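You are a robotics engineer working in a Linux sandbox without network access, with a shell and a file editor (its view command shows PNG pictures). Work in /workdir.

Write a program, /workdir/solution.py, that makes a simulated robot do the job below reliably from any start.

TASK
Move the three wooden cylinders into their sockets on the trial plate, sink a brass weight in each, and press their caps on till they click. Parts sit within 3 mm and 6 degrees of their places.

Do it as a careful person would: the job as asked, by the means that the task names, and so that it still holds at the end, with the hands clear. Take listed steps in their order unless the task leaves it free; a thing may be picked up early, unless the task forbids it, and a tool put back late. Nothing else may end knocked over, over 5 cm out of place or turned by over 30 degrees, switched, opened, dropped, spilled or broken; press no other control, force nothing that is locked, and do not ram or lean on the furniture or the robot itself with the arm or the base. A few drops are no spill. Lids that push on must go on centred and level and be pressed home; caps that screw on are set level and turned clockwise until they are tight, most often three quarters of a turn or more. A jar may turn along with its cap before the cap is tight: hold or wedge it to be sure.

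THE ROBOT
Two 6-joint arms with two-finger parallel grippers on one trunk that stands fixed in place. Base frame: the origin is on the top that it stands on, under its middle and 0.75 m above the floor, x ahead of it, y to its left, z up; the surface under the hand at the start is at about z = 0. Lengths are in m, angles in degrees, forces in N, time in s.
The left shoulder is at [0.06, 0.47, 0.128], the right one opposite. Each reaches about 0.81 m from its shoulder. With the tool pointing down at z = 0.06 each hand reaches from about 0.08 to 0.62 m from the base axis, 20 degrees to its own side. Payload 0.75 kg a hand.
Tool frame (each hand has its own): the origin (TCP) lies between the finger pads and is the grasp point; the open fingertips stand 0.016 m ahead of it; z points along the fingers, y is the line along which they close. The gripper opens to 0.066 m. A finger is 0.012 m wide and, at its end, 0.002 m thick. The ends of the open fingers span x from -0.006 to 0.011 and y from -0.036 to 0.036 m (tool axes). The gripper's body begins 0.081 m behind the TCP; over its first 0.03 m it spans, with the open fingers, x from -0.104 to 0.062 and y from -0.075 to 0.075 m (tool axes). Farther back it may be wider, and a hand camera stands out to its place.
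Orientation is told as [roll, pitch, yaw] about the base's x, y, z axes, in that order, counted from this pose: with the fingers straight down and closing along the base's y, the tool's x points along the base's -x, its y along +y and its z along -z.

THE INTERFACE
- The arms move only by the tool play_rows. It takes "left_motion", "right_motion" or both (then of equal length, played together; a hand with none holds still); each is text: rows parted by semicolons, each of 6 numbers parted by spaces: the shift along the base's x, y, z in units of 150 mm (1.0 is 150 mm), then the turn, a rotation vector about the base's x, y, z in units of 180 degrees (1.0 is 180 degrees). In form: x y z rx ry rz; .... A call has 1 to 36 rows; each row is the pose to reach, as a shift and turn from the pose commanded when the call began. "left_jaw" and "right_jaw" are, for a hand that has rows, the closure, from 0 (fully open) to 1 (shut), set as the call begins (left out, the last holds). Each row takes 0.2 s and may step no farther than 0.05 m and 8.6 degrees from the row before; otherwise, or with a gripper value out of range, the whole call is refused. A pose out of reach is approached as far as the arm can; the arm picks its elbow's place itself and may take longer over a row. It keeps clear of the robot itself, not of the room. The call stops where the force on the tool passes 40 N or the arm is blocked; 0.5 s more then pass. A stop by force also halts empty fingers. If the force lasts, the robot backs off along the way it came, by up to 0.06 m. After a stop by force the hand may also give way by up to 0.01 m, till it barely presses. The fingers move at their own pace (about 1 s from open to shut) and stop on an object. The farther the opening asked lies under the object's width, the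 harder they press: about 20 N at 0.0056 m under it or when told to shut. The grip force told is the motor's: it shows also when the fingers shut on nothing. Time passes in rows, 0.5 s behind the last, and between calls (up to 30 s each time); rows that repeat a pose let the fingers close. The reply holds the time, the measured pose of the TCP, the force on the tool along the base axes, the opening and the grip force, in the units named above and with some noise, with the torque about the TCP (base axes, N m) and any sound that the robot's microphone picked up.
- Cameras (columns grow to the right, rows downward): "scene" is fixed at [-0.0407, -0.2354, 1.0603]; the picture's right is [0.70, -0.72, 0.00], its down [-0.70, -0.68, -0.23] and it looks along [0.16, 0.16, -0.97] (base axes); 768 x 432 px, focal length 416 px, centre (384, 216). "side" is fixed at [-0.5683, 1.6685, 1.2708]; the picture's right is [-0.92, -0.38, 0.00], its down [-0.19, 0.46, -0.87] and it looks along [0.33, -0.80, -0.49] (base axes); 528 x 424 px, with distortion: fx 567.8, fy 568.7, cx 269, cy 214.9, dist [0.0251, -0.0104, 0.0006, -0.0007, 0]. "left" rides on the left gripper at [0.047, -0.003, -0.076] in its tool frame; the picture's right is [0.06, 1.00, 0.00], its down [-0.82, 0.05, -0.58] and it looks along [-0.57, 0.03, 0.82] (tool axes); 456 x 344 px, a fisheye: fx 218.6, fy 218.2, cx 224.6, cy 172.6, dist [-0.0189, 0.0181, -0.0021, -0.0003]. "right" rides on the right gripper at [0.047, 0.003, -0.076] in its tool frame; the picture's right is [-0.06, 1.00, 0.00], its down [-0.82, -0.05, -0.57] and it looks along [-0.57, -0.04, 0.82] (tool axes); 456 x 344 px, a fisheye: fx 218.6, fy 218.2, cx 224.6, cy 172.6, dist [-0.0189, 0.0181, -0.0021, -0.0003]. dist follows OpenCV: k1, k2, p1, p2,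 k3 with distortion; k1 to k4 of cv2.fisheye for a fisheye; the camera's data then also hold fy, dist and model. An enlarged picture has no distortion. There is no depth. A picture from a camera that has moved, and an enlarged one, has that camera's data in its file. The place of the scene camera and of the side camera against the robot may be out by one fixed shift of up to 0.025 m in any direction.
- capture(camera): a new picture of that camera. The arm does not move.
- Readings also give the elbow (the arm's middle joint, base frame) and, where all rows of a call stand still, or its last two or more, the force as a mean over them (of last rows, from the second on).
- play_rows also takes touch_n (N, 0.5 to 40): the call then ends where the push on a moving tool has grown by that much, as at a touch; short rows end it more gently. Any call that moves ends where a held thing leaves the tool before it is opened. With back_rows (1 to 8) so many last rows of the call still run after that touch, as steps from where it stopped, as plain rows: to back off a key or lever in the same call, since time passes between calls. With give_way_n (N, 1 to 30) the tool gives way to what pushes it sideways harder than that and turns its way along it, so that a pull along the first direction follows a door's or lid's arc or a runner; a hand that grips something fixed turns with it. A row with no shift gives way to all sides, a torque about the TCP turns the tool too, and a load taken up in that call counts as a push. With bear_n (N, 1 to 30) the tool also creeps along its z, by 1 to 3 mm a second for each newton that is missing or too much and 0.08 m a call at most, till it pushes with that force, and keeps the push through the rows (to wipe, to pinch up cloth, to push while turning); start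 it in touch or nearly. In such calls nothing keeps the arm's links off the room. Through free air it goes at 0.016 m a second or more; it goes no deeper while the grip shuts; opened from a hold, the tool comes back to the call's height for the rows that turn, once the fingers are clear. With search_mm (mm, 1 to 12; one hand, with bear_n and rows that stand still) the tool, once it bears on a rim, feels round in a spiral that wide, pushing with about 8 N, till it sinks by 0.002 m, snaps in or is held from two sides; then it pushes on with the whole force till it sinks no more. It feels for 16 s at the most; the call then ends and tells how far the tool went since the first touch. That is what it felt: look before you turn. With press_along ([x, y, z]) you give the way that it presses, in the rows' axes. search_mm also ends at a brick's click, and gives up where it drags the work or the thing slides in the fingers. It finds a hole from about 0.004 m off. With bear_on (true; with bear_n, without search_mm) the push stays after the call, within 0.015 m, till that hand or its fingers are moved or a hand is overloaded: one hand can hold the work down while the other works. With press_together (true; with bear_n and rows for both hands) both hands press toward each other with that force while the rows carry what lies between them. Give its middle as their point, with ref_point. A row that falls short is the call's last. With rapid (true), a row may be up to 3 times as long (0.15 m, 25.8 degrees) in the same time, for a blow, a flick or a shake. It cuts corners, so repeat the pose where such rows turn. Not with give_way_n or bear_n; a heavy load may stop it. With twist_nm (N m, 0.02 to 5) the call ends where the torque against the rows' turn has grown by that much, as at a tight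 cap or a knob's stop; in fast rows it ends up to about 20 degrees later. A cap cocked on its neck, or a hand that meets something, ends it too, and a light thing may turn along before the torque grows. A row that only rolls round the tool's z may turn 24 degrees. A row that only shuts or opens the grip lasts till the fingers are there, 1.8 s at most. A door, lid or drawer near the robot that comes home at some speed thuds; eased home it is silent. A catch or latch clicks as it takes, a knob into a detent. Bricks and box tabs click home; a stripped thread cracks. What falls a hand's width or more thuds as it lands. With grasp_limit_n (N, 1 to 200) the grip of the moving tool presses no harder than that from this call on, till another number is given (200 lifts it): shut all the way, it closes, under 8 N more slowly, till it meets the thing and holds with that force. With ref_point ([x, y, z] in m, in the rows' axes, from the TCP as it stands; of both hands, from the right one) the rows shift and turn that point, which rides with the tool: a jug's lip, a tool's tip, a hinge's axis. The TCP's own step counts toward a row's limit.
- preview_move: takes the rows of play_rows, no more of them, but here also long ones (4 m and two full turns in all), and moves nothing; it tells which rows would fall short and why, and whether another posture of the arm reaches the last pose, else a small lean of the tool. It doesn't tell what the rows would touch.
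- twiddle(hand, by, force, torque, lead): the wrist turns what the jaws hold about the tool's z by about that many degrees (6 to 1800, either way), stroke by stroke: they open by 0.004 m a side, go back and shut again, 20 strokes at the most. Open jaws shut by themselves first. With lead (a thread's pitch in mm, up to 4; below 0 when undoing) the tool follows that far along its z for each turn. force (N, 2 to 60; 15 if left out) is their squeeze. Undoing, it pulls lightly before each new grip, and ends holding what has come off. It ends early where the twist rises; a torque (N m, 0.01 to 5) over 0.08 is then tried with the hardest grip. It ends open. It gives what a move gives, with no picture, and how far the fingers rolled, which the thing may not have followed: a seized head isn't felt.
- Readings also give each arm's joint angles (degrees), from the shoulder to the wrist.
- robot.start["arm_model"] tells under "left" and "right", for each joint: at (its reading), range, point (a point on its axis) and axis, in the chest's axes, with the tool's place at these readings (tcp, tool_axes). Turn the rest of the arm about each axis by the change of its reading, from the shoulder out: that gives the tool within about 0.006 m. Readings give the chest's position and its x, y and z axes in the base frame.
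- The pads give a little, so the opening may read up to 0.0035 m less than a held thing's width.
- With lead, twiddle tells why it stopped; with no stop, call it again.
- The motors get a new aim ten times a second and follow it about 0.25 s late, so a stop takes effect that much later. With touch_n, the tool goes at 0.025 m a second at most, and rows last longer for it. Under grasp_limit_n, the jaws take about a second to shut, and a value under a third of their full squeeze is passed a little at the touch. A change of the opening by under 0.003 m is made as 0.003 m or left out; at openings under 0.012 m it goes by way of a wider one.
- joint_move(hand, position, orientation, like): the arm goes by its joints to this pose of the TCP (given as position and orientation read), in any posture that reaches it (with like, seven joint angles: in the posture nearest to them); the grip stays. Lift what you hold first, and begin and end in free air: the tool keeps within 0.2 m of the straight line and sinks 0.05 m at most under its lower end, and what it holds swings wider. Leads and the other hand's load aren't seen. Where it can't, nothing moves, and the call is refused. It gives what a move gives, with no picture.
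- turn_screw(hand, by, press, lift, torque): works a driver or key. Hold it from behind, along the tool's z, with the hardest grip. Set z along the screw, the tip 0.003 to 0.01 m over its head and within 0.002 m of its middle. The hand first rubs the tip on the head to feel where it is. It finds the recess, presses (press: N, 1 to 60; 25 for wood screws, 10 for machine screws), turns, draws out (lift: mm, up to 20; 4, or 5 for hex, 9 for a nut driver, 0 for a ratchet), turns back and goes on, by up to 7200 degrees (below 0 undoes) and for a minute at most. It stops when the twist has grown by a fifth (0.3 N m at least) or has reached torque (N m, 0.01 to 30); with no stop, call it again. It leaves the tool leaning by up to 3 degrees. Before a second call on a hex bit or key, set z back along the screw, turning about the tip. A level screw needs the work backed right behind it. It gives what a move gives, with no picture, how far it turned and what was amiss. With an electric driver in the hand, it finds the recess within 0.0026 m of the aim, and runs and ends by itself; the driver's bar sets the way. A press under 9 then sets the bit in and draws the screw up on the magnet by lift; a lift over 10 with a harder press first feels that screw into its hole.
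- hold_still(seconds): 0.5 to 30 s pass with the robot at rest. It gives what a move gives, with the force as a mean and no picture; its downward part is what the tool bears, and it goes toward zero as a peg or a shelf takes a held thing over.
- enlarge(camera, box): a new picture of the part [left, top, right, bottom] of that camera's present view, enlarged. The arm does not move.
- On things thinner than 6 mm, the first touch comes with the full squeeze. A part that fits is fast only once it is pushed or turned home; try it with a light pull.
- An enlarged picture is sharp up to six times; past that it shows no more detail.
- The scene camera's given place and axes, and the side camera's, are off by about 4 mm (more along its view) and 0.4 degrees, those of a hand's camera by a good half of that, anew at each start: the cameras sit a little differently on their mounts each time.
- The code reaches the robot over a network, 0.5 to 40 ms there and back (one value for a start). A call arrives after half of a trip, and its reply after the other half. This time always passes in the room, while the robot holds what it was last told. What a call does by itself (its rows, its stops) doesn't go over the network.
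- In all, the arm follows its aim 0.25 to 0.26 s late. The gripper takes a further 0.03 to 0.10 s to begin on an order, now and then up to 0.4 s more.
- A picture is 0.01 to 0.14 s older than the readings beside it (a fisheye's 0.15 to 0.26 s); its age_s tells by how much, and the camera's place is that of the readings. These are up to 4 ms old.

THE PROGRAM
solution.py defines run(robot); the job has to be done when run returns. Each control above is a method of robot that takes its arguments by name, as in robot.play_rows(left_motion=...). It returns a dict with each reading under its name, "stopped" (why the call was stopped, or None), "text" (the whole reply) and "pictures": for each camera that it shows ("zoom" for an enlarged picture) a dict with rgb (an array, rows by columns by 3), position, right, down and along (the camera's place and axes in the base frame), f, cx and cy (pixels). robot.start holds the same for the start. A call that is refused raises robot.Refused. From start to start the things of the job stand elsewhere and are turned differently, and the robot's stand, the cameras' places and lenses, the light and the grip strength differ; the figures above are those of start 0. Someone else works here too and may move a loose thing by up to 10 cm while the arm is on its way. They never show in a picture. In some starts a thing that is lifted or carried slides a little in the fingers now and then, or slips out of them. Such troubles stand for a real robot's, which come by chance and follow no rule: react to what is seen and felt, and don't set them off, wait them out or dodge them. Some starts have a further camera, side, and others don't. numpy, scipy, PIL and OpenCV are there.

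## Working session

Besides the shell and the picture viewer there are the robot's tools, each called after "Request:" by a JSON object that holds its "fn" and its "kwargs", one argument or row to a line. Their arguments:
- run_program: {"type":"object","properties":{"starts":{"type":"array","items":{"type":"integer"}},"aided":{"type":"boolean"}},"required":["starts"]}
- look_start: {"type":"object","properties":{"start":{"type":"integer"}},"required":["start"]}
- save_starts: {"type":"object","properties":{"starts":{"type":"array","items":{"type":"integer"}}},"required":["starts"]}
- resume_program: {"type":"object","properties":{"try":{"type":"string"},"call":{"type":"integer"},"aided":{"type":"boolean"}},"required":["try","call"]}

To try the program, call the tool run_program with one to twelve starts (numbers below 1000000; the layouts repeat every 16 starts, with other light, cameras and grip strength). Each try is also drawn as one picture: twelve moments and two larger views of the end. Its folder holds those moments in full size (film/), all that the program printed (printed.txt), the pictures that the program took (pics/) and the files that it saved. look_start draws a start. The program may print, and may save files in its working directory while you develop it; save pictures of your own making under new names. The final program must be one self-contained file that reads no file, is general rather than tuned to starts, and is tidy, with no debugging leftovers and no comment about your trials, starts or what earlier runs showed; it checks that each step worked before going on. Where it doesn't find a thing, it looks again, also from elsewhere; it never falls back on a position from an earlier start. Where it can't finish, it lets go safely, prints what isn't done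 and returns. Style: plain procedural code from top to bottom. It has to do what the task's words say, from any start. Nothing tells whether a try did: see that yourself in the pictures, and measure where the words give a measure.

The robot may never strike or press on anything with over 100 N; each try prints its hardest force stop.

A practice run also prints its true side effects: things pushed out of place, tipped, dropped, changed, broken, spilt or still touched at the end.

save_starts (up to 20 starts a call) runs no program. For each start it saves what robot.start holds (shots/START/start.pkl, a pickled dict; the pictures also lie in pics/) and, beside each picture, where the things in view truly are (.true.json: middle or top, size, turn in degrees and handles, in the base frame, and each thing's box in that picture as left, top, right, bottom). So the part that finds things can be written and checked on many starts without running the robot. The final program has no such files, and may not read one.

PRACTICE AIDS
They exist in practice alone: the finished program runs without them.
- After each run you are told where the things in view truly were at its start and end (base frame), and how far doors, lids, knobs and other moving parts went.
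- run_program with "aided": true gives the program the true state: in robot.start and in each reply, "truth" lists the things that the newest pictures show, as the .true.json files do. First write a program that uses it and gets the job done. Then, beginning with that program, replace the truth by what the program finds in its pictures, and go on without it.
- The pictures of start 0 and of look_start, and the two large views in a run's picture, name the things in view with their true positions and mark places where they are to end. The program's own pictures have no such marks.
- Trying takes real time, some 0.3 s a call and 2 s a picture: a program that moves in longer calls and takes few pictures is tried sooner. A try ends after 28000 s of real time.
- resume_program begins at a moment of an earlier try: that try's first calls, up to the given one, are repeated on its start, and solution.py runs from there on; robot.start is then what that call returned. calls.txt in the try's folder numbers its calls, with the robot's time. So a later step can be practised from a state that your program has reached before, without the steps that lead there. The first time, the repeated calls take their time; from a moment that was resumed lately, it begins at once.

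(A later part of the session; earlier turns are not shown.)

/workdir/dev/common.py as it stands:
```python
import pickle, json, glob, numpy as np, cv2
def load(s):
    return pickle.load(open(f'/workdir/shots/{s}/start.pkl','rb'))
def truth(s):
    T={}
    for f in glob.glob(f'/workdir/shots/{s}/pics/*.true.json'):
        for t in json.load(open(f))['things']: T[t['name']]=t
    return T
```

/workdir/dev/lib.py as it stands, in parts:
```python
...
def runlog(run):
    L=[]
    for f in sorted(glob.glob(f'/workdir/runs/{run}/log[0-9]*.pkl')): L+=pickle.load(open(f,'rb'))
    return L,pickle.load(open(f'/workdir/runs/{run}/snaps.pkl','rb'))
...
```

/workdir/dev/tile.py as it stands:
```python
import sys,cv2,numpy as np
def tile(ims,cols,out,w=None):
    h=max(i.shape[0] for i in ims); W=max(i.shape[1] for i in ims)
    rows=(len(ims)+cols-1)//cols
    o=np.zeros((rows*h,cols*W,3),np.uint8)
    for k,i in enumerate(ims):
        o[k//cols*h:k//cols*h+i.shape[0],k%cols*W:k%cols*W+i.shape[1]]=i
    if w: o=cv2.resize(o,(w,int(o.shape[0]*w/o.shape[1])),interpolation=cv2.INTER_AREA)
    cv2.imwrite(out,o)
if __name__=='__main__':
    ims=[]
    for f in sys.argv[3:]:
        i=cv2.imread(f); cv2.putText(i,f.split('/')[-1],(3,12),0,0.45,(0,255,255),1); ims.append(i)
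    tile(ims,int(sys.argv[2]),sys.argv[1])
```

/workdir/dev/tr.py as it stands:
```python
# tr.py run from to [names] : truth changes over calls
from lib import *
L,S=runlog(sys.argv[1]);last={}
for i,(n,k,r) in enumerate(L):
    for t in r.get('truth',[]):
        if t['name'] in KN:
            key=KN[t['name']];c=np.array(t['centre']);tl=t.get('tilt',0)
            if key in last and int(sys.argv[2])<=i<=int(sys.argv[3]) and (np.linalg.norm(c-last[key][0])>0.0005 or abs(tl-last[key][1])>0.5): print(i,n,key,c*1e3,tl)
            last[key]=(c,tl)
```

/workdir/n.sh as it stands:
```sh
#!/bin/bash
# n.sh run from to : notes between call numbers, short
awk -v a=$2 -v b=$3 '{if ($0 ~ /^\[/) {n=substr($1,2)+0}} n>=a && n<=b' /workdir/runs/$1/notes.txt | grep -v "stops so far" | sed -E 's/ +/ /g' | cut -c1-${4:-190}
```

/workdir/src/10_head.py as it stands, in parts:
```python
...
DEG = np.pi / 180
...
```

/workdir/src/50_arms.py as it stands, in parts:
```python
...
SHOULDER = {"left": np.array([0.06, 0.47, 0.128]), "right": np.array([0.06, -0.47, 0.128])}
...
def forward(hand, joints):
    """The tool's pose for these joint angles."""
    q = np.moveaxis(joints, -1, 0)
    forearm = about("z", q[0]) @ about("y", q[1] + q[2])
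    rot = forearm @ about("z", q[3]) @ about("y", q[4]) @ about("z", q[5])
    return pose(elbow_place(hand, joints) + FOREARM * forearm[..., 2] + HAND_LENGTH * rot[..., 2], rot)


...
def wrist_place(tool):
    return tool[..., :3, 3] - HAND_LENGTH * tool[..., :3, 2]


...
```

```bash
cd /workdir/dev && cat > leads.py <<'E'
from lib import *
L,S=runlog(sys.argv[1]);a,b=int(sys.argv[2]),int(sys.argv[3])
for s in S:
    if s[0]=='play' and a<=s[1]<=b:
        _,i,h,cmd,q,sense,sag,off,held=s
        r=L[i][2]
        print(i,r['time'],len(cmd),'q',(q/DEG).round(2)[:3],'cmd-q',((cmd[-1]-q)/DEG).round(2)[:5],'sag',(sag/DEG).round(2)[1:3],'sense',sense[1:3].round(1),'z',r[h+'_position'][2],'F',r[h+'_contact_force'])
E
python leads.py 015_start0 40 131; python tr.py 015_start0 36 131 | head -40
```

```text
41 47.3 5 q [-71.15  37.7   51.92] cmd-q [-0.25  0.37  0.39  1.41 -0.74] sag [-0.48  1.72] sense [1. 1.] z 0.1742 F [-0.1, -1.8, 2.6]
42 48.1 1 q [-71.15  37.81  51.94] cmd-q [-0.4  -0.15  0.1   1.5  -1.29] sag [-0.48  1.72] sense [1. 1.] z 0.1728 F [-5.0, 14.7, -6.2]
43 48.8 1 q [-71.17  37.8   51.89] cmd-q [-0.37 -0.14  0.15  1.52 -1.28] sag [-0.48  1.72] sense [0. 0.] z 0.1733 F [-3.0, 7.1, -2.6]
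46 50.5 3 q [-70.82  39.53  48.13] cmd-q [-0.27  0.04 -0.24  1.48 -0.98] sag [-0.48  1.72] sense [ 1. -1.] z 0.1777 F [-6.6, 16.3, -6.0]
47 51.6 3 q [-70.76  39.59  47.84] cmd-q [-0.29 -1.44  0.94  1.74 -1.36] sag [-0.48  1.72] sense [-1.  1.] z 0.1787 F [3.0, -9.8, -0.8]
48 52.4 1 q [-70.76  39.52  47.97] cmd-q [-0.43 -0.95  0.53  1.45 -1.14] sag [-0.48  1.72] sense [-1.  1.] z 0.1786 F [1.3, -3.4, -2.0]
49 53.1 1 q [-70.75  39.58  47.86] cmd-q [-0.44 -1.02  0.64  1.22 -1.18] sag [-0.48  1.72] sense [0. 0.] z 0.1786 F [0.6, -3.5, -1.5]
50 53.9 1 q [-70.79  39.53  47.93] cmd-q [-0.4  -0.96  0.57  1.48 -1.12] sag [-0.48  1.72] sense [0. 0.] z 0.1788 F [2.3, -5.6, -1.0]
53 55.7 3 q [-70.74  39.51  49.  ] cmd-q [-0.46 -1.64  1.26  1.45 -1.52] sag [-0.48  1.72] sense [-1.  1.] z 0.1733 F [4.9, -16.8, 1.1]
54 56.5 1 q [-70.73  39.53  48.99] cmd-q [-0.51 -1.23  0.99  1.23 -1.43] sag [-0.48  1.72] sense [-1.  1.] z 0.1732 F [0.7, -4.6, -2.0]
55 57.2 1 q [-70.76  39.48  49.26] cmd-q [-0.48 -1.19  0.72  1.29 -0.93] sag [-0.48  1.72] sense [0. 0.] z 0.1723 F [5.3, -15.2, 3.0]
58 58.6 1 q [-70.75  39.47  49.26] cmd-q [-0.49 -1.18  0.72  1.53 -1.03] sag [-0.48  1.72] sense [0. 0.] z 0.1724 F [3.6, -10.8, 0.7]
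59 59.3 1 q [-70.74  39.47  49.26] cmd-q [-0.51 -1.18  0.72  1.41 -1.34] sag [-0.48  1.72] sense [0. 0.] z 0.1722 F [0.7, -1.0, -3.2]
60 60.0 1 q [-70.76  39.42  49.32] cmd-q [-0.49 -1.12  0.66  1.27 -1.09] sag [-0.48  1.72] sense [0. 0.] z 0.1725 F [4.0, -11.2, 1.5]
61 60.8 1 q [-70.76  39.42  49.3 ] cmd-q [-0.49 -1.12  0.68  1.16 -0.99] sag [-0.48  1.72] sense [0. 0.] z 0.1726 F [4.3, -13.1, 1.3]
62 61.5 1 q [-70.72  39.43  49.42] cmd-q [-0.53 -1.14  0.56  1.23 -1.24] sag [-0.48  1.72] sense [0. 0.] z 0.1717 F [1.9, -4.6, -2.6]
63 62.2 1 q [-70.75  39.47  49.42] cmd-q [-0.5  -1.18  0.57  1.33 -0.99] sag [-0.48  1.72] sense [0. 0.] z 0.1716 F [3.8, -13.3, 1.8]
64 63.0 1 q [-70.74  39.45  49.43] cmd-q [-0.5  -1.16  0.55  1.45 -0.86] sag [-0.48  1.72] sense [0. 0.] z 0.1717 F [4.8, -13.8, 1.0]
65 63.7 1 q [-70.74  39.42  49.47] cmd-q [-0.51 -1.13  0.51  1.56 -0.71] sag [-0.48  1.72] sense [0. 0.] z 0.1717 F [3.7, -13.5, 1.3]
66 65.0 4 q [-70.78  39.32  49.66] cmd-q [-0.47  0.11  0.33  1.35 -0.93] sag [-0.48  1.72] sense [0. 0.] z 0.1715 F [0.4, -0.1, 0.8]
67 66.0 2 q [-70.75  39.43  49.78] cmd-q [-0.49  0.22  0.21  1.35 -0.69] sag [-0.48  1.72] sense [0. 0.] z 0.1699 F [1.7, -4.5, 3.1]
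68 66.9 2 q [-70.74  39.58  49.95] cmd-q [-0.5   0.29  0.04  1.53 -0.89] sag [-0.48  1.72] sense [0. 0.] z 0.1676 F [-3.4, 7.1, -2.0]
69 67.8 2 q [-70.74  39.69  49.86] cmd-q [-0.51  0.41  0.12  1.53 -0.86] sag [-0.48  1.72] sense [0. 0.] z 0.1671 F [-2.4, 5.6, -0.5]
70 68.8 2 q [-70.72  39.85  49.8 ] cmd-q [-0.53  0.48  0.18  1.53 -0.66] sag [-0.48  1.72] sense [0. 0.] z 0.1661 F [-0.6, 0.5, 2.8]
71 69.9 3 q [-70.73  39.6   49.44] cmd-q [-0.75 -1.88  0.24  1.6  -1.26] sag [-0.48  1.72] sense [-1. -1.] z 0.1702 F [0.6, -0.1, -6.6]
72 71.0 3 q [-70.72  39.4   49.32] cmd-q [-0.8  -1.92  0.31  1.57 -1.34] sag [-0.48  1.72] sense [-1. -1.] z 0.1726 F [0.7, 0.5, -6.2]
73 71.8 1 q [-70.76  39.18  49.36] cmd-q [-0.62 -1.28  0.54  1.4  -1.29] sag [-0.48  1.72] sense [-1. -1.] z 0.1743 F [1.0, -3.3, -3.6]
76 72.9 1 q [-70.76  39.19  49.32] cmd-q [-0.62 -1.29  0.58  1.22 -1.19] sag [-0.48  1.72] sense [0. 0.] z 0.1745 F [4.3, -7.7, -0.8]
77 73.6 1 q [-70.77  39.12  49.47] cmd-q [-0.61 -1.22  0.43  1.35 -0.9 ] sag [-0.48  1.72] sense [0. 0.] z 0.1744 F [4.6, -12.8, 0.5]
78 74.3 1 q [-70.77  39.17  49.35] cmd-q [-0.61 -1.27  0.56  1.42 -1.11] sag [-0.48  1.72] sense [0. 0.] z 0.1745 F [1.2, -2.5, -3.2]
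79 75.7 4 q [-70.78  39.11  49.6 ] cmd-q [-0.6 -0.1  0.3  1.3 -1.3] sag [-0.48  1.72] sense [0. 0.] z 0.1735 F [-3.8, 11.2, -5.1]
80 76.6 2 q [-70.77  39.1   49.64] cmd-q [-0.6   0.14  0.26  1.31 -1.08] sag [-0.48  1.72] sense [0. 0.] z 0.1735 F [-1.5, 5.5, -0.5]
81 77.3 1 q [-70.79  39.22  49.59] cmd-q [-0.58  0.02  0.31  1.29 -1.35] sag [-0.48  1.72] sense [0. 0.] z 0.1727 F [-2.7, 10.0, -3.0]
82 78.1 1 q [-70.78  39.23  49.65] cmd-q [-0.6   0.01  0.25  1.41 -1.24] sag [-0.48  1.72] sense [0. 0.] z 0.1724 F [-1.9, 4.7, -0.9]
85 79.6 1 q [-70.77  39.23  49.68] cmd-q [-0.61  0.01  0.22  1.64 -1.17] sag [-0.48  1.72] sense [0. 0.] z 0.1723 F [-3.3, 8.3, -3.4]
86 80.3 1 q [-70.75  39.27  49.59] cmd-q [-0.62 -0.03  0.31  1.87 -1.2 ] sag [-0.48  1.72] sense [0. 0.] z 0.1724 F [-0.1, 1.0, -0.4]
87 81.0 1 q [-70.76  39.28  49.59] cmd-q [-0.61 -0.04  0.31  1.58 -1.12] sag [-0.48  1.72] sense [0. 0.] z 0.1722 F [-1.6, 4.7, -2.3]
88 81.8 1 q [-70.77  39.3   49.57] cmd-q [-0.61 -0.06  0.33  1.4  -1.05] sag [-0.48  1.72] sense [0. 0.] z 0.1721 F [-2.4, 3.9, -2.0]
89 82.5 1 q [-70.78  39.39  49.49] cmd-q [-0.6  -0.15  0.41  1.52 -1.18] sag [-0.48  1.72] sense [0. 0.] z 0.1718 F [-2.3, 7.3, -3.5]
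90 83.8 4 q [-70.8   39.33  49.57] cmd-q [-0.58 -0.24  0.33  1.51 -1.25] sag [-0.48  1.72] sense [0. 0.] z 0.1718 F [-3.9, 9.6, -4.2]
91 84.8 2 q [-70.79  39.37  49.52] cmd-q [-0.59 -0.06  0.38  1.53 -1.06] sag [-0.48  1.72] sense [0. 0.] z 0.1718 F [-0.2, -0.1, -0.3]
92 85.7 2 q [-70.8   39.42  49.48] cmd-q [-0.58  0.12  0.42  1.52 -1.05] sag [-0.48  1.72] sense [0. 0.] z 0.1716 F [-1.4, 3.3, 0.3]
95 87.1 1 q [-70.8   39.42  49.52] cmd-q [-0.58  0.12  0.38  1.49 -0.74] sag [-0.48  1.72] sense [0. 0.] z 0.1714 F [-0.1, 3.8, 0.2]
96 87.8 1 q [-70.81  39.42  49.6 ] cmd-q [-0.57  0.11  0.3   1.52 -0.89] sag [-0.48  1.72] sense [0. 0.] z 0.1708 F [-3.2, 4.9, -0.8]
97 88.7 1 q [-70.81  39.57  49.57] cmd-q [-0.57 -0.03  0.34  1.54 -1.11] sag [-0.48  1.72] sense [0. 0.] z 0.1697 F [-1.4, 3.7, -1.5]
98 89.4 1 q [-70.81  39.61  49.51] cmd-q [-0.57 -0.07  0.39  1.47 -1.23] sag [-0.48  1.72] sense [0. 0.] z 0.1696 F [-1.6, 5.2, -0.6]
99 90.7 4 q [-70.81  39.65  49.4 ] cmd-q [-0.56 -0.47  0.51  1.47 -1.2 ] sag [-0.48  1.72] sense [0. 0.] z 0.1699 F [0.4, -0.8, -0.8]
100 91.7 2 q [-70.81  39.62  49.44] cmd-q [-0.56 -0.22  0.47  1.37 -1.19] sag [-0.48  1.72] sense [0. 0.] z 0.1699 F [-2.1, 7.3, -1.9]
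101 92.6 2 q [-70.81  39.61  49.49] cmd-q [-0.57  0.02  0.41  1.39 -0.95] sag [-0.48  1.72] sense [0. 0.] z 0.1698 F [-0.7, 3.8, -0.3]
102 93.5 2 q [-70.81  39.63  49.47] cmd-q [-0.56  0.22  0.43  1.39 -0.94] sag [-0.48  1.72] sense [0. 0.] z 0.1697 F [0.8, -1.0, 1.8]
103 94.7 3 q [-70.83  39.51  48.95] cmd-q [-0.51 -1.86  0.33  1.44 -1.42] sag [-0.48  1.72] sense [-1. -1.] z 0.1736 F [0.1, 0.0, -7.4]
104 95.4 1 q [-70.8   39.46  48.92] cmd-q [-0.57 -1.39  0.63  1.34 -1.11] sag [-0.48  1.72] sense [-1. -1.] z 0.1742 F [4.7, -14.4, 1.1]
105 96.1 1 q [-70.8   39.41  49.03] cmd-q [-0.57 -1.34  0.53  1.25 -1.1 ] sag [-0.48  1.72] sense [0. 0.] z 0.174 F [2.9, -6.2, -1.3]
108 97.5 1 q [-70.77  39.4   48.98] cmd-q [-0.6  -1.33  0.57  1.37 -1.21] sag [-0.48  1.72] sense [0. 0.] z 0.1744 F [1.2, -4.0, -2.8]
109 98.9 4 q [-70.8   39.41  49.09] cmd-q [-0.57 -0.13  0.46  1.37 -1.19] sag [-0.48  1.72] sense [0. 0.] z 0.1737 F [-1.9, 5.5, -2.4]
110 99.8 2 q [-70.81  39.46  48.99] cmd-q [-0.56  0.04  0.57  1.37 -1.04] sag [-0.48  1.72] sense [0. 0.] z 0.1739 F [-0.7, 3.3, 0.1]
111 100.7 2 q [-70.82  39.5   48.99] cmd-q [-0.56  0.23  0.57  1.37 -0.9 ] sag [-0.48  1.72] sense [0. 0.] z 0.1736 F [1.3, -0.4, 1.6]
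112 101.5 1 q [-70.83  39.85  49.18] cmd-q [-0.54 -0.12  0.37  1.48 -1.32] sag [-0.48  1.72] sense [0. 0.] z 0.1692 F [-3.9, 11.2, -3.9]
113 102.2 1 q [-70.79  39.84  49.2 ] cmd-q [-0.58 -0.11  0.36  1.67 -1.16] sag [-0.48  1.72] sense [0. 0.] z 0.1694 F [-1.8, 5.7, -2.4]
116 104.0 3 q [-70.81  39.63  48.93] cmd-q [-0.56 -1.97  0.35  1.61 -1.37] sag [-0.48  1.72] sense [-1. -1.] z 0.1726 F [-0.3, -0.1, -6.9]
117 104.7 1 q [-70.8   39.5   49.06] cmd-q [-0.56 -1.43  0.5   1.27 -0.85] sag [-0.48  1.72] sense [-1. -1.] z 0.1731 F [4.9, -12.6, 0.5]
118 105.5 1 q [-70.79  39.51  49.  ] cmd-q [-0.57 -1.43  0.56  1.37 -0.77] sag [-0.48  1.72] sense [0. 0.] z 0.1734 F [3.8, -12.2, 1.0]
121 106.9 1 q [-70.83  39.53  48.9 ] cmd-q [-0.53 -1.46  0.66  1.34 -1.22] sag [-0.48  1.72] sense [0. 0.] z 0.1736 F [0.3, -1.9, -4.1]
122 107.6 1 q [-70.83  39.52  48.87] cmd-q [-0.53 -1.45  0.69  1.47 -1.47] sag [-0.48  1.72] sense [0. 0.] z 0.1739 F [1.7, -3.4, -2.6]
123 108.4 1 q [-70.84  39.47  48.99] cmd-q [-0.52 -1.4   0.57  1.31 -1.12] sag [-0.48  1.72] sense [0. 0.] z 0.1738 F [2.5, -6.8, -1.2]
124 109.2 1 q [-70.83  39.42  49.01] cmd-q [-0.53 -1.34  0.55  1.2  -1.2 ] sag [-0.48  1.72] sense [0. 0.] z 0.1741 F [1.2, -2.1, -3.7]
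125 109.9 1 q [-70.79  39.4   49.04] cmd-q [-0.57 -1.33  0.53  1.29 -1.04] sag [-0.48  1.72] sense [0. 0.] z 0.1742 F [3.4, -10.5, 0.2]
126 111.2 4 q [-70.85  39.45  49.08] cmd-q [-0.51 -0.26  0.48  1.37 -1.36] sag [-0.48  1.72] sense [0. 0.] z 0.1735 F [-4.1, 13.8, -4.7]
127 112.2 2 q [-70.85  39.55  48.95] cmd-q [-0.51 -0.14  0.61  1.37 -1.38] sag [-0.48  1.72] sense [0. 0.] z 0.1733 F [-2.8, 7.9, -2.8]
128 113.1 2 q [-70.82  39.75  49.02] cmd-q [-0.54 -0.11  0.55  1.36 -1.22] sag [-0.48  1.72] sense [0. 0.] z 0.1712 F [-3.5, 10.3, -4.0]
129 114.0 2 q [-70.83  39.87  49.07] cmd-q [-0.53 -0.01  0.49  1.36 -1.05] sag [-0.48  1.72] sense [0. 0.] z 0.1699 F [-2.8, 6.8, -2.7]
130 115.0 2 q [-70.83  39.92  49.06] cmd-q [-0.53  0.16  0.51  1.37 -1.01] sag [-0.48  1.72] sense [0. 0.] z 0.1695 F [-0.8, 2.6, 0.5]
131 116.5 5 q [-70.84  40.    41.22] cmd-q [-0.54 -0.16  0.19  1.35 -1.2 ] sag [-0.48  1.72] sense [ 1. -1.] z 0.2098 F [-5.7, 17.0, -8.2]
36 play_rows ('tube', 1) [319. 143. 139.] 0
39 play_rows ('tube', 1) [213. -25. 142.] 4
40 capture ('tube', 1) [213. -26. 142.] 4
41 play_rows ('tube', 1) [213. -23. 108.] 2
42 play_rows ('tube', 1) [213. -19. 107.] 1
43 play_rows ('tube', 1) [214. -21. 107.] 2
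46 play_rows ('tube', 1) [213. -19. 112.] 0
47 play_rows ('tube', 1) [215. -20. 113.] 0
48 play_rows ('tube', 1) [216. -20. 113.] 0
50 play_rows ('tube', 1) [214. -20. 113.] 0
53 play_rows ('tube', 1) [216. -20. 107.] 0
55 play_rows ('tube', 1) [215. -21. 106.] 0
58 play_rows ('tube', 1) [214. -20. 106.] 0
59 play_rows ('tube', 1) [215. -19. 106.] 0
60 play_rows ('tube', 1) [216. -21. 106.] 0
61 play_rows ('tube', 1) [216. -20. 106.] 0
62 play_rows ('tube', 1) [215. -19. 106.] 0
63 play_rows ('tube', 1) [215. -21. 106.] 0
66 play_rows ('tube', 1) [215. -19. 106.] 0
67 play_rows ('tube', 1) [215. -19. 104.] 0
68 play_rows ('tube', 1) [214. -18. 102.] 1
69 play_rows ('tube', 1) [214. -18. 101.] 1
70 play_rows ('tube', 1) [215. -19. 100.] 1
71 play_rows ('tube', 1) [215. -19. 104.] 0
72 play_rows ('tube', 1) [216. -20. 107.] 0
73 play_rows ('tube', 1) [216. -20. 108.] 0
77 play_rows ('tube', 1) [215. -21. 108.] 0
78 play_rows ('tube', 1) [214. -20. 108.] 0
79 play_rows ('tube', 1) [214. -17. 107.] 0
80 play_rows ('tube', 1) [214. -18. 107.] 0
82 play_rows ('tube', 1) [214. -20. 107.] 0
85 play_rows ('tube', 1) [215. -20. 106.] 0
87 play_rows ('tube', 1) [217. -20. 106.] 1
89 play_rows ('tube', 1) [216. -19. 106.] 0
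90 play_rows ('tube', 1) [215. -19. 106.] 0
91 play_rows ('tube', 1) [216. -20. 106.] 0
96 play_rows ('tube', 1) [214. -18. 105.] 0
97 play_rows ('tube', 1) [214. -18. 104.] 1
98 play_rows ('tube', 1) [215. -18. 104.] 0
99 play_rows ('tube', 1) [215. -19. 104.] 0
```

```bash
cd /workdir/dev && cat > t30.py <<'E'
from lib import *
import glob,os
rows=[]
for d in sorted(glob.glob('../runs/01[25]_*')):
    S=pickle.load(open(d+'/snaps.pkl','rb'))
    last={}
    for s in S:
        if s[0]!='play': continue
        _,i,h,cmd,q,sense,sag,off,held=s
        if h in last:
            c0,q0=last[h]
            rows.append((os.path.basename(d),h,i,len(cmd),np.vstack([c0,cmd]),q0,q,held,sense))
        last[h]=(cmd[-1],q)
pickle.dump(rows,open('../tmp/rows30.pkl','wb'))
from collections import defaultdict
G=defaultdict(list)
for r in rows: G[r[0],r[1]].append(r)
for key,R in G.items():
    out=''
    for j in (0,1,2):
        A=[];y=[]
        for d,h,i,n,c,q0,q,held,sense in R:
            if n<3: continue
            dq=q[j]-q0[j]; dl=np.diff(c[-3:,j])
            if abs(dq)>0.3*DEG and (np.sign(dl)==np.sign(dq)).all() and abs(dl).min()>0.03*DEG and not (held and held[0]=='weight'):
                s=np.sign(dq)
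                t=forward(h,q); reach=np.hypot(*(wrist_place(t)-SHOULDER[h])[:2])
                g=(reach-0.4)/0.1 if j<2 else np.sin(q[1]+q[2])-1
                A.append([1,g,s,s*g]); y.append((c[-1,j]-q[j])/DEG)
        A=np.array(A);y=np.array(y)
        if len(y)<12: continue
        x=np.linalg.lstsq(A,y,rcond=None)[0]
        out+=f' | j{j} n{len(y)} {x.round(2)} sd {np.std(y-A@x):.2f}'
    print(key[0][:3],key[0][9:],key[1][0],out)
E
OMP_NUM_THREADS=1 python t30.py
```

```text
012 0 l  | j0 n14 [-0.62  0.29  0.42  0.17] sd 0.22 | j1 n29 [-0.25 -0.38  0.72 -0.07] sd 0.51 | j2 n38 [ 0.73 -8.52  0.46 -1.5 ] sd 0.70
012 0 r  | j0 n13 [ 0.29  0.09  0.12 -0.22] sd 0.18 | j1 n21 [-0.12  0.08  0.4  -0.03] sd 0.51 | j2 n23 [ -0.63 -32.2    0.84  30.14] sd 0.62
012 1 l  | j0 n21 [-0.62  0.31  0.26  0.1 ] sd 0.18 | j1 n42 [-0.11 -0.26  0.92  0.02] sd 0.45 | j2 n52 [-0.1  -0.44  0.62  1.06] sd 0.75
012 1 r  | j0 n29 [ 0.26 -0.31  0.36  0.01] sd 0.35 | j1 n50 [-0.3  -0.3   0.74 -0.  ] sd 0.40 | j2 n50 [ 0.05 -1.21  0.39  0.73] sd 0.56
012 15 l  | j1 n15 [-0.42 -0.43  0.93  0.14] sd 0.27 | j2 n16 [-0.22  3.13  0.58 -1.99] sd 0.58
012 15 r  | j0 n17 [ 0.22 -0.03  0.31  0.05] sd 0.19 | j1 n33 [-0.56 -0.31  0.75  0.14] sd 0.27 | j2 n37 [-0.56 -1.18  0.58 -0.69] sd 0.35
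012 3 l  | j0 n34 [ 0.23 -0.3   0.64 -0.17] sd 1.01 | j1 n97 [-1.55 -1.05  0.87  0.02] sd 1.18 | j2 n91 [0.57 2.08 0.56 3.07] sd 1.08
012 3 r  | j0 n34 [ 0.36 -0.25  0.23 -0.09] sd 0.29 | j1 n59 [-0.08 -0.32  0.68  0.07] sd 0.35 | j2 n60 [-0.81 -0.86  0.51 -1.03] sd 0.55
015 0 l  | j0 n21 [-0.56  0.3   0.38  0.15] sd 0.28 | j1 n51 [-0.35 -0.55  0.9  -0.13] sd 0.45 | j2 n64 [ 0.84  3.12  0.44 -3.01] sd 0.69
015 0 r  | j0 n22 [ 0.25  0.14  0.13 -0.19] sd 0.23 | j1 n54 [-1.03 -0.59  0.81  0.2 ] sd 0.50 | j2 n56 [0.43 2.57 0.62 0.9 ] sd 0.85
015 15 l  | j0 n13 [1.42 0.85 2.13 0.82] sd 0.21 | j1 n25 [-0.25 -0.44  0.87  0.08] sd 0.35 | j2 n29 [-0.5  -0.13  0.68  0.79] sd 0.49
015 15 r  | j0 n79 [ 0.21  0.23  0.18 -0.1 ] sd 0.35 | j1 n230 [-0.36 -0.63  0.74  0.11] sd 0.43 | j2 n211 [-0.54  0.1   0.63  0.67] sd 0.30
015 2 l  | j0 n26 [-0.49  0.21  0.3   0.04] sd 0.12 | j1 n49 [-0.11 -0.33  0.72  0.02] sd 0.35 | j2 n55 [-0.23 -0.    0.51  0.48] sd 0.60
015 2 r  | j0 n14 [0.65 0.31 0.32 0.28] sd 0.61 | j1 n28 [-0.27 -0.41  0.64 -0.21] sd 0.32 | j2 n30 [0.3  0.51 0.69 1.46] sd 0.44
015 3 l  | j0 n21 [ 0.06 -0.23  0.33 -0.09] sd 0.20 | j1 n42 [-0.69 -0.47  0.78  0.03] sd 0.59 | j2 n52 [-0.05 -1.09  0.55  2.61] sd 0.73
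015 3 r  | j0 n24 [ 0.08 -0.09  0.3  -0.08] sd 0.42 | j1 n43 [-0.18 -0.37  0.68  0.09] sd 0.46 | j2 n54 [-0.56 -5.01  0.44  0.96] sd 0.52
015 4 l  | j0 n18 [-0.6   0.21  0.3  -0.01] sd 0.12 | j1 n43 [-0.36 -0.39  0.88 -0.13] sd 0.36 | j2 n45 [ 0.33 -9.03  0.45  6.64] sd 0.66
015 4 r  | j0 n20 [ 0.37 -0.09  0.37  0.03] sd 0.13 | j1 n42 [-0.42 -0.63  0.73 -0.08] sd 0.29 | j2 n50 [-0.    3.39  0.52 -0.02] sd 0.56
015 6 l  | j0 n24 [-0.64  0.23  0.32 -0.01] sd 0.20 | j1 n48 [-0.33 -0.58  0.95 -0.02] sd 0.48 | j2 n55 [ 0.47  2.32  0.53 -0.21] sd 0.76
015 6 r  | j0 n29 [-0.01 -0.04  0.14 -0.11] sd 0.65 | j1 n59 [-0.55 -0.25  0.75  0.11] sd 0.43 | j2 n65 [-0.43 -4.1   0.54  1.97] sd 0.56
015 7 l  | j0 n22 [-0.69  0.44  0.23 -0.05] sd 0.18 | j1 n35 [-0.2  -0.22  0.85  0.04] sd 0.35 | j2 n45 [  0.49   7.75   0.46 -11.07] sd 0.77
015 7 r  | j0 n24 [ 0.15 -0.12  0.3   0.  ] sd 0.20 | j1 n53 [-0.16 -0.33  0.72  0.11] sd 0.26 | j2 n59 [-0.88 -1.87  0.51  1.1 ] sd 0.46
015 8 l  | j0 n21 [-0.16 -0.08  0.27 -0.06] sd 0.51 | j1 n48 [-1.04 -0.59  0.94  0.16] sd 0.63 | j2 n59 [ 0.29 -0.45  0.61  2.97] sd 0.77
015 8 r  | j0 n31 [0.04 0.27 0.63 0.21] sd 0.56 | j1 n68 [-0.17 -0.68  0.72 -0.05] sd 0.66 | j2 n71 [-0.02 -0.47  0.33 -0.38] sd 0.63
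```

```bash
cd /workdir && ./n.sh 015_start15 382 434 220; cat dev/show.py; cd dev; python show.py 015_start15 3 398 400 401 398r 400r 401r
```

```text
[382 381s] == large cap right tilt 25 room 29 from [ 0.152 -0.239 0.016] [-0. 0. 1.] relay None
[382 381s] travel left to [0.28 0.47 0.32] room [37. 37. 83.]
[385 388s] travel right to [ 0.15 -0.24 0.079] room [80. 31. 31.]
[387 392s] look [-3.9 -4.2 0.6] [-0.8 0.5 -0.3] p:0.97/118 t2:1.00/16 c0:0.94/77
[387 392s] pick off [ 5.6 2.8 -57. 0.3 0.2 -0.1]
[389 394s] look [-0.6 -0. -1. ] [-0.1 -0.3 -0. ] p:0.97/101 t2:1.00/2 c0:0.73/90
[389 394s] pick off [ 2.4 0.2 2.5 0.5 0.5 -0.3]
[391 395s] look [-0.4 -0.2 -0.5] [-0.1 -0. -0.1] p:0.71/38 c2:0.91/11 c0:0.81/90
[391 395s] pick off [ 0.7 0.8 0.7 0.1 -0.3 -0.1]
[396 400s] opening 0.052 for 0.053
[398 402s] look [-0.2 -0.4 2. ] [ 0.2 -0.3 0. ] p:0.93/105 t2:0.92/13 c0:0.80/90 grip [ 3. -0. 10.6] [-24.6 -0.2]
[399 402s] travel right to [0.107 0.072 0.262] room [39. 19. 19.]
[401 407s] look [0. 0. 0.] [0. 0. 0.] p:0.00/18 t0:0.00/76 w0:0.00/55 c0:1.00/104 grip [ 3.3 0. 11.1] [-24.8 0. ]
[401 407s] TROUBLE the seat of the large cap does not show
[402 409s] travel right to [ 0.151 -0.241 0.079] room [ 3. 3. 42.]
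[404 413s] look [-0.6 0.9 1.1] [-0.8 -0.4 -0.4] p:0.94/108 t2:1.00/19 c0:0.86/90 grip [ 3.6 -0. 10.9] [-24.8 0.1]
[406 415s] look [-0.8 -0.5 0.2] [-0.1 0.1 -0.2] p:0.96/101 t2:0.83/6 c0:0.80/90 grip [ 3.6 -0. 10.9] [-24.8 0.1]
[408 417s] look [-0.5 1. -0.4] [-0.5 -0. -0.5] p:0.80/61 c0:0.92/90 grip [ 3.7 -0. 10.8] [-25.3 0.1]
[415 424s] look [ 2. -0.5 -1. ] [ 1.5 -0.5 0.6] p:0.97/109 t2:0.93/14 c0:0.68/81
[415 424s] left: seated False support 0.68 home False clicked False
[416 424s] spot cap [ 0.153 -0.239] right 0.84 0U:0.84,1.0,0.9
[417 424s] == large cap right tilt 25 room 29 from [ 0.152 -0.241 0.016] [-0. -0. 1.] relay None
[419 427s] travel right to [ 0.15 -0.241 0.079] room [36. 31. 31.]
[421 428s] look [ 0.2 -0.2 -0.5] [0.1 0.2 0.1] p:0.94/108 t2:1.00/10 c0:0.70/83
[421 428s] pick off [ -0.3 -0.1 -51.6 0.1 -0.1 -0.1]
[423 430s] look [ 0.1 0. -0.5] [-0.1 0.1 -0.1] p:0.95/103 t2:1.00/5 c0:0.80/90
[423 430s] pick off [-0.6 -1.6 -0.3 0.2 -0.1 0. ]
[425 432s] look [ 0.2 -0.4 -1.1] [-0.2 0.1 -0.3] p:0.86/35 c2:0.92/13 c0:0.83/90
[425 432s] pick off [0.6 1.6 1.7 0.3 0. 0.7]
[428 435s] opening 0.052 for 0.053
[430 437s] look [-0.4 -0.3 2.7] [ 0.2 -0.2 0.4] p:0.94/112 t2:0.93/15 c0:0.66/90 grip [ 2.2 -0. 9.9] [-24.5 -0.3]
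[431 437s] travel right to [0.107 0.072 0.261] room [38. 19. 19.]
[433 441s] look [0. 0. 0.] [0. 0. 0.] p:0.00/21 t0:0.00/79 w0:0.00/56 c0:0.99/102 grip [ 2.2 0.1 10.1] [-24.5 -0.2]
[433 441s] TROUBLE the seat of the large cap does not show
[434 443s] travel right to [ 0.151 -0.242 0.079] room [-0. -0. 42.]
# show.py run cols idx[r] ...   (r = raw)
from lib import *
L,S=runlog(sys.argv[1]);ims=[]
for a in sys.argv[3:]:
    i=int(a.rstrip('r'))
    if a.endswith('r'): o=pic(L,i)['rgb'][:,:,::-1].copy(); o=cv2.resize(o,None,fx=1.4,fy=1.4,interpolation=cv2.INTER_CUBIC)
    else:
        v,c,t=fitted(L,S,i);o=draw(v[L[i][0]=='enlarge'],c,t,1.4)
    cv2.putText(o,a,(5,20),0,.7,(0,255,255),2);ims.append(o)
tile(ims,int(sys.argv[2]),'/workdir/tmp/o.png',min(1400,640*int(sys.argv[2])))Traceback (most recent call last):
  File "/workdir/dev/show.py", line 8, in <module>
    v,c,t=fitted(L,S,i);o=draw(v[L[i][0]=='enlarge'],c,t,1.4)
          ~~~~~~^^^^^^^
  File "/workdir/dev/lib.py", line 37, in fitted
    s=[s for s in S if s[0]=='fitted' and s[1]<=i<s[1]+s[2]][-1]
      ~~~~~~~~~~~~~~~~~~~~~~~~~~~~~~~~~~~~~~~~~~~~~~~~~~~~~~^^^^
IndexError: list index out of range
```

```bash
cd /workdir/dev; python show.py 015_start15 2 398 401 398r 401r; cat relook.py; cat lib.py
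```

```text
# relook.py run idx... : rerun look() offline
from lib import *
import lib
L,S=runlog(sys.argv[1]);ims=[]
for i in map(int,sys.argv[2:]):
    job,a,k=[s for s in S if s[0]=='look' and s[1]<=i][-1][2];job['robot']=fake(L,[s for s in S if s[0]=='look' and s[1]<=i][-1][1])
    look(job,*a,**k);v,c,t=lib.LAST
    ims+=[draw(x,c,t,1.4) for x in v[-1:]]
tile(ims,2,'/workdir/tmp/o.png')
import glob,pickle,json,time,sys
for _f in sorted(glob.glob('/workdir/src/*.py')): exec(compile(open(_f).read(),_f,'exec'))
np.set_printoptions(precision=2,suppress=True,linewidth=200)
from common import load,truth
from tile import tile
KN={'tall wooden cylinder':('tube',0),'medium wooden cylinder':('tube',1),'short wooden cylinder':('tube',2),'large brass weight':('weight',0),'medium brass weight':('weight',1),'small brass weight':('weight',2),'large cylinder cap':('cap',0),'medium cylinder cap':('cap',1),'small cylinder cap':('cap',2)}
def true_parts(s):
    T=truth(s); return [make_part(*KN[n],pose([*T[n]['centre'][:2],0])) for n in KN]
def draw(view,camera,things,scale=1,spacing=0.016,reach=0.01):
    o=np.clip(view['image'][:,:,::-1]*150,0,255).astype('u1'); o=cv2.resize(o,None,fx=scale,fy=scale,interpolation=cv2.INTER_CUBIC)
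    e=expected_edges(things,range(len(things)),camera[:3,3],spacing); off,q,g=find_edges([view],camera,e,reach)
    uv,ins=pixels(view,camera,e['point'])
    for u,a,b,c in zip(uv[ins],off[ins],q[ins],g[ins]):
        cv2.circle(o,tuple((((u+.5)*scale-.5)*16).astype(int).tolist()),14,(0,255,0) if b>.3 and abs(a)<1.5*c else (255,255,0) if b>.3 else (255,0,255),-1,cv2.LINE_AA,4)
    return o
def note(t): print(t)
def note_look(job,arm,views,camera,things,reach,tool):
    global LAST; LAST=(views,camera,things)
    g=gap(tool,true_tool(arm)); print(f"   look {reach/DEG:.0f} d {(g[:3]*1e3).round(1)} {(g[3:]/DEG).round(1)} "+" ".join(f"{t['kind'][0]}{t.get('size','')}:{t['support']:.2f}/{t['shown']}" for t in things if t.get('shown',0)>0))
def note_map(job): pass
import types
def runlog(run):
    L=[]
    for f in sorted(glob.glob(f'/workdir/runs/{run}/log[0-9]*.pkl')): L+=pickle.load(open(f,'rb'))
    return L,pickle.load(open(f'/workdir/runs/{run}/snaps.pkl','rb'))
def dec(r):
    return dict(r,pictures={c:dict(p,rgb=cv2.imdecode(p['rgb'],1)) for c,p in r['pictures'].items()})
def pic(L,i): return list(dec(L[i][2])['pictures'].values())[0]
def fake(L,i):
    st=[i]
    def m(name):
        def f(**k):
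            assert L[st[0]][0]==name,(L[st[0]][0],name); st[0]+=1; return dec(L[st[0]-1][2])
        return f
    return types.SimpleNamespace(start=dec(L[0][2]),Refused=KeyError,**{n:m(n) for n in ('play_rows','capture','enlarge','hold_still')})
def fitted(L,S,i):
    s=[s for s in S if s[0]=='fitted' and s[1]<=i<s[1]+s[2]][-1]
    p=pic(L,s[1]);g=grey_of(p)
    return [make_view(pic(L,s[1]+k),g) for k in range(s[2])],s[3],s[4]
```

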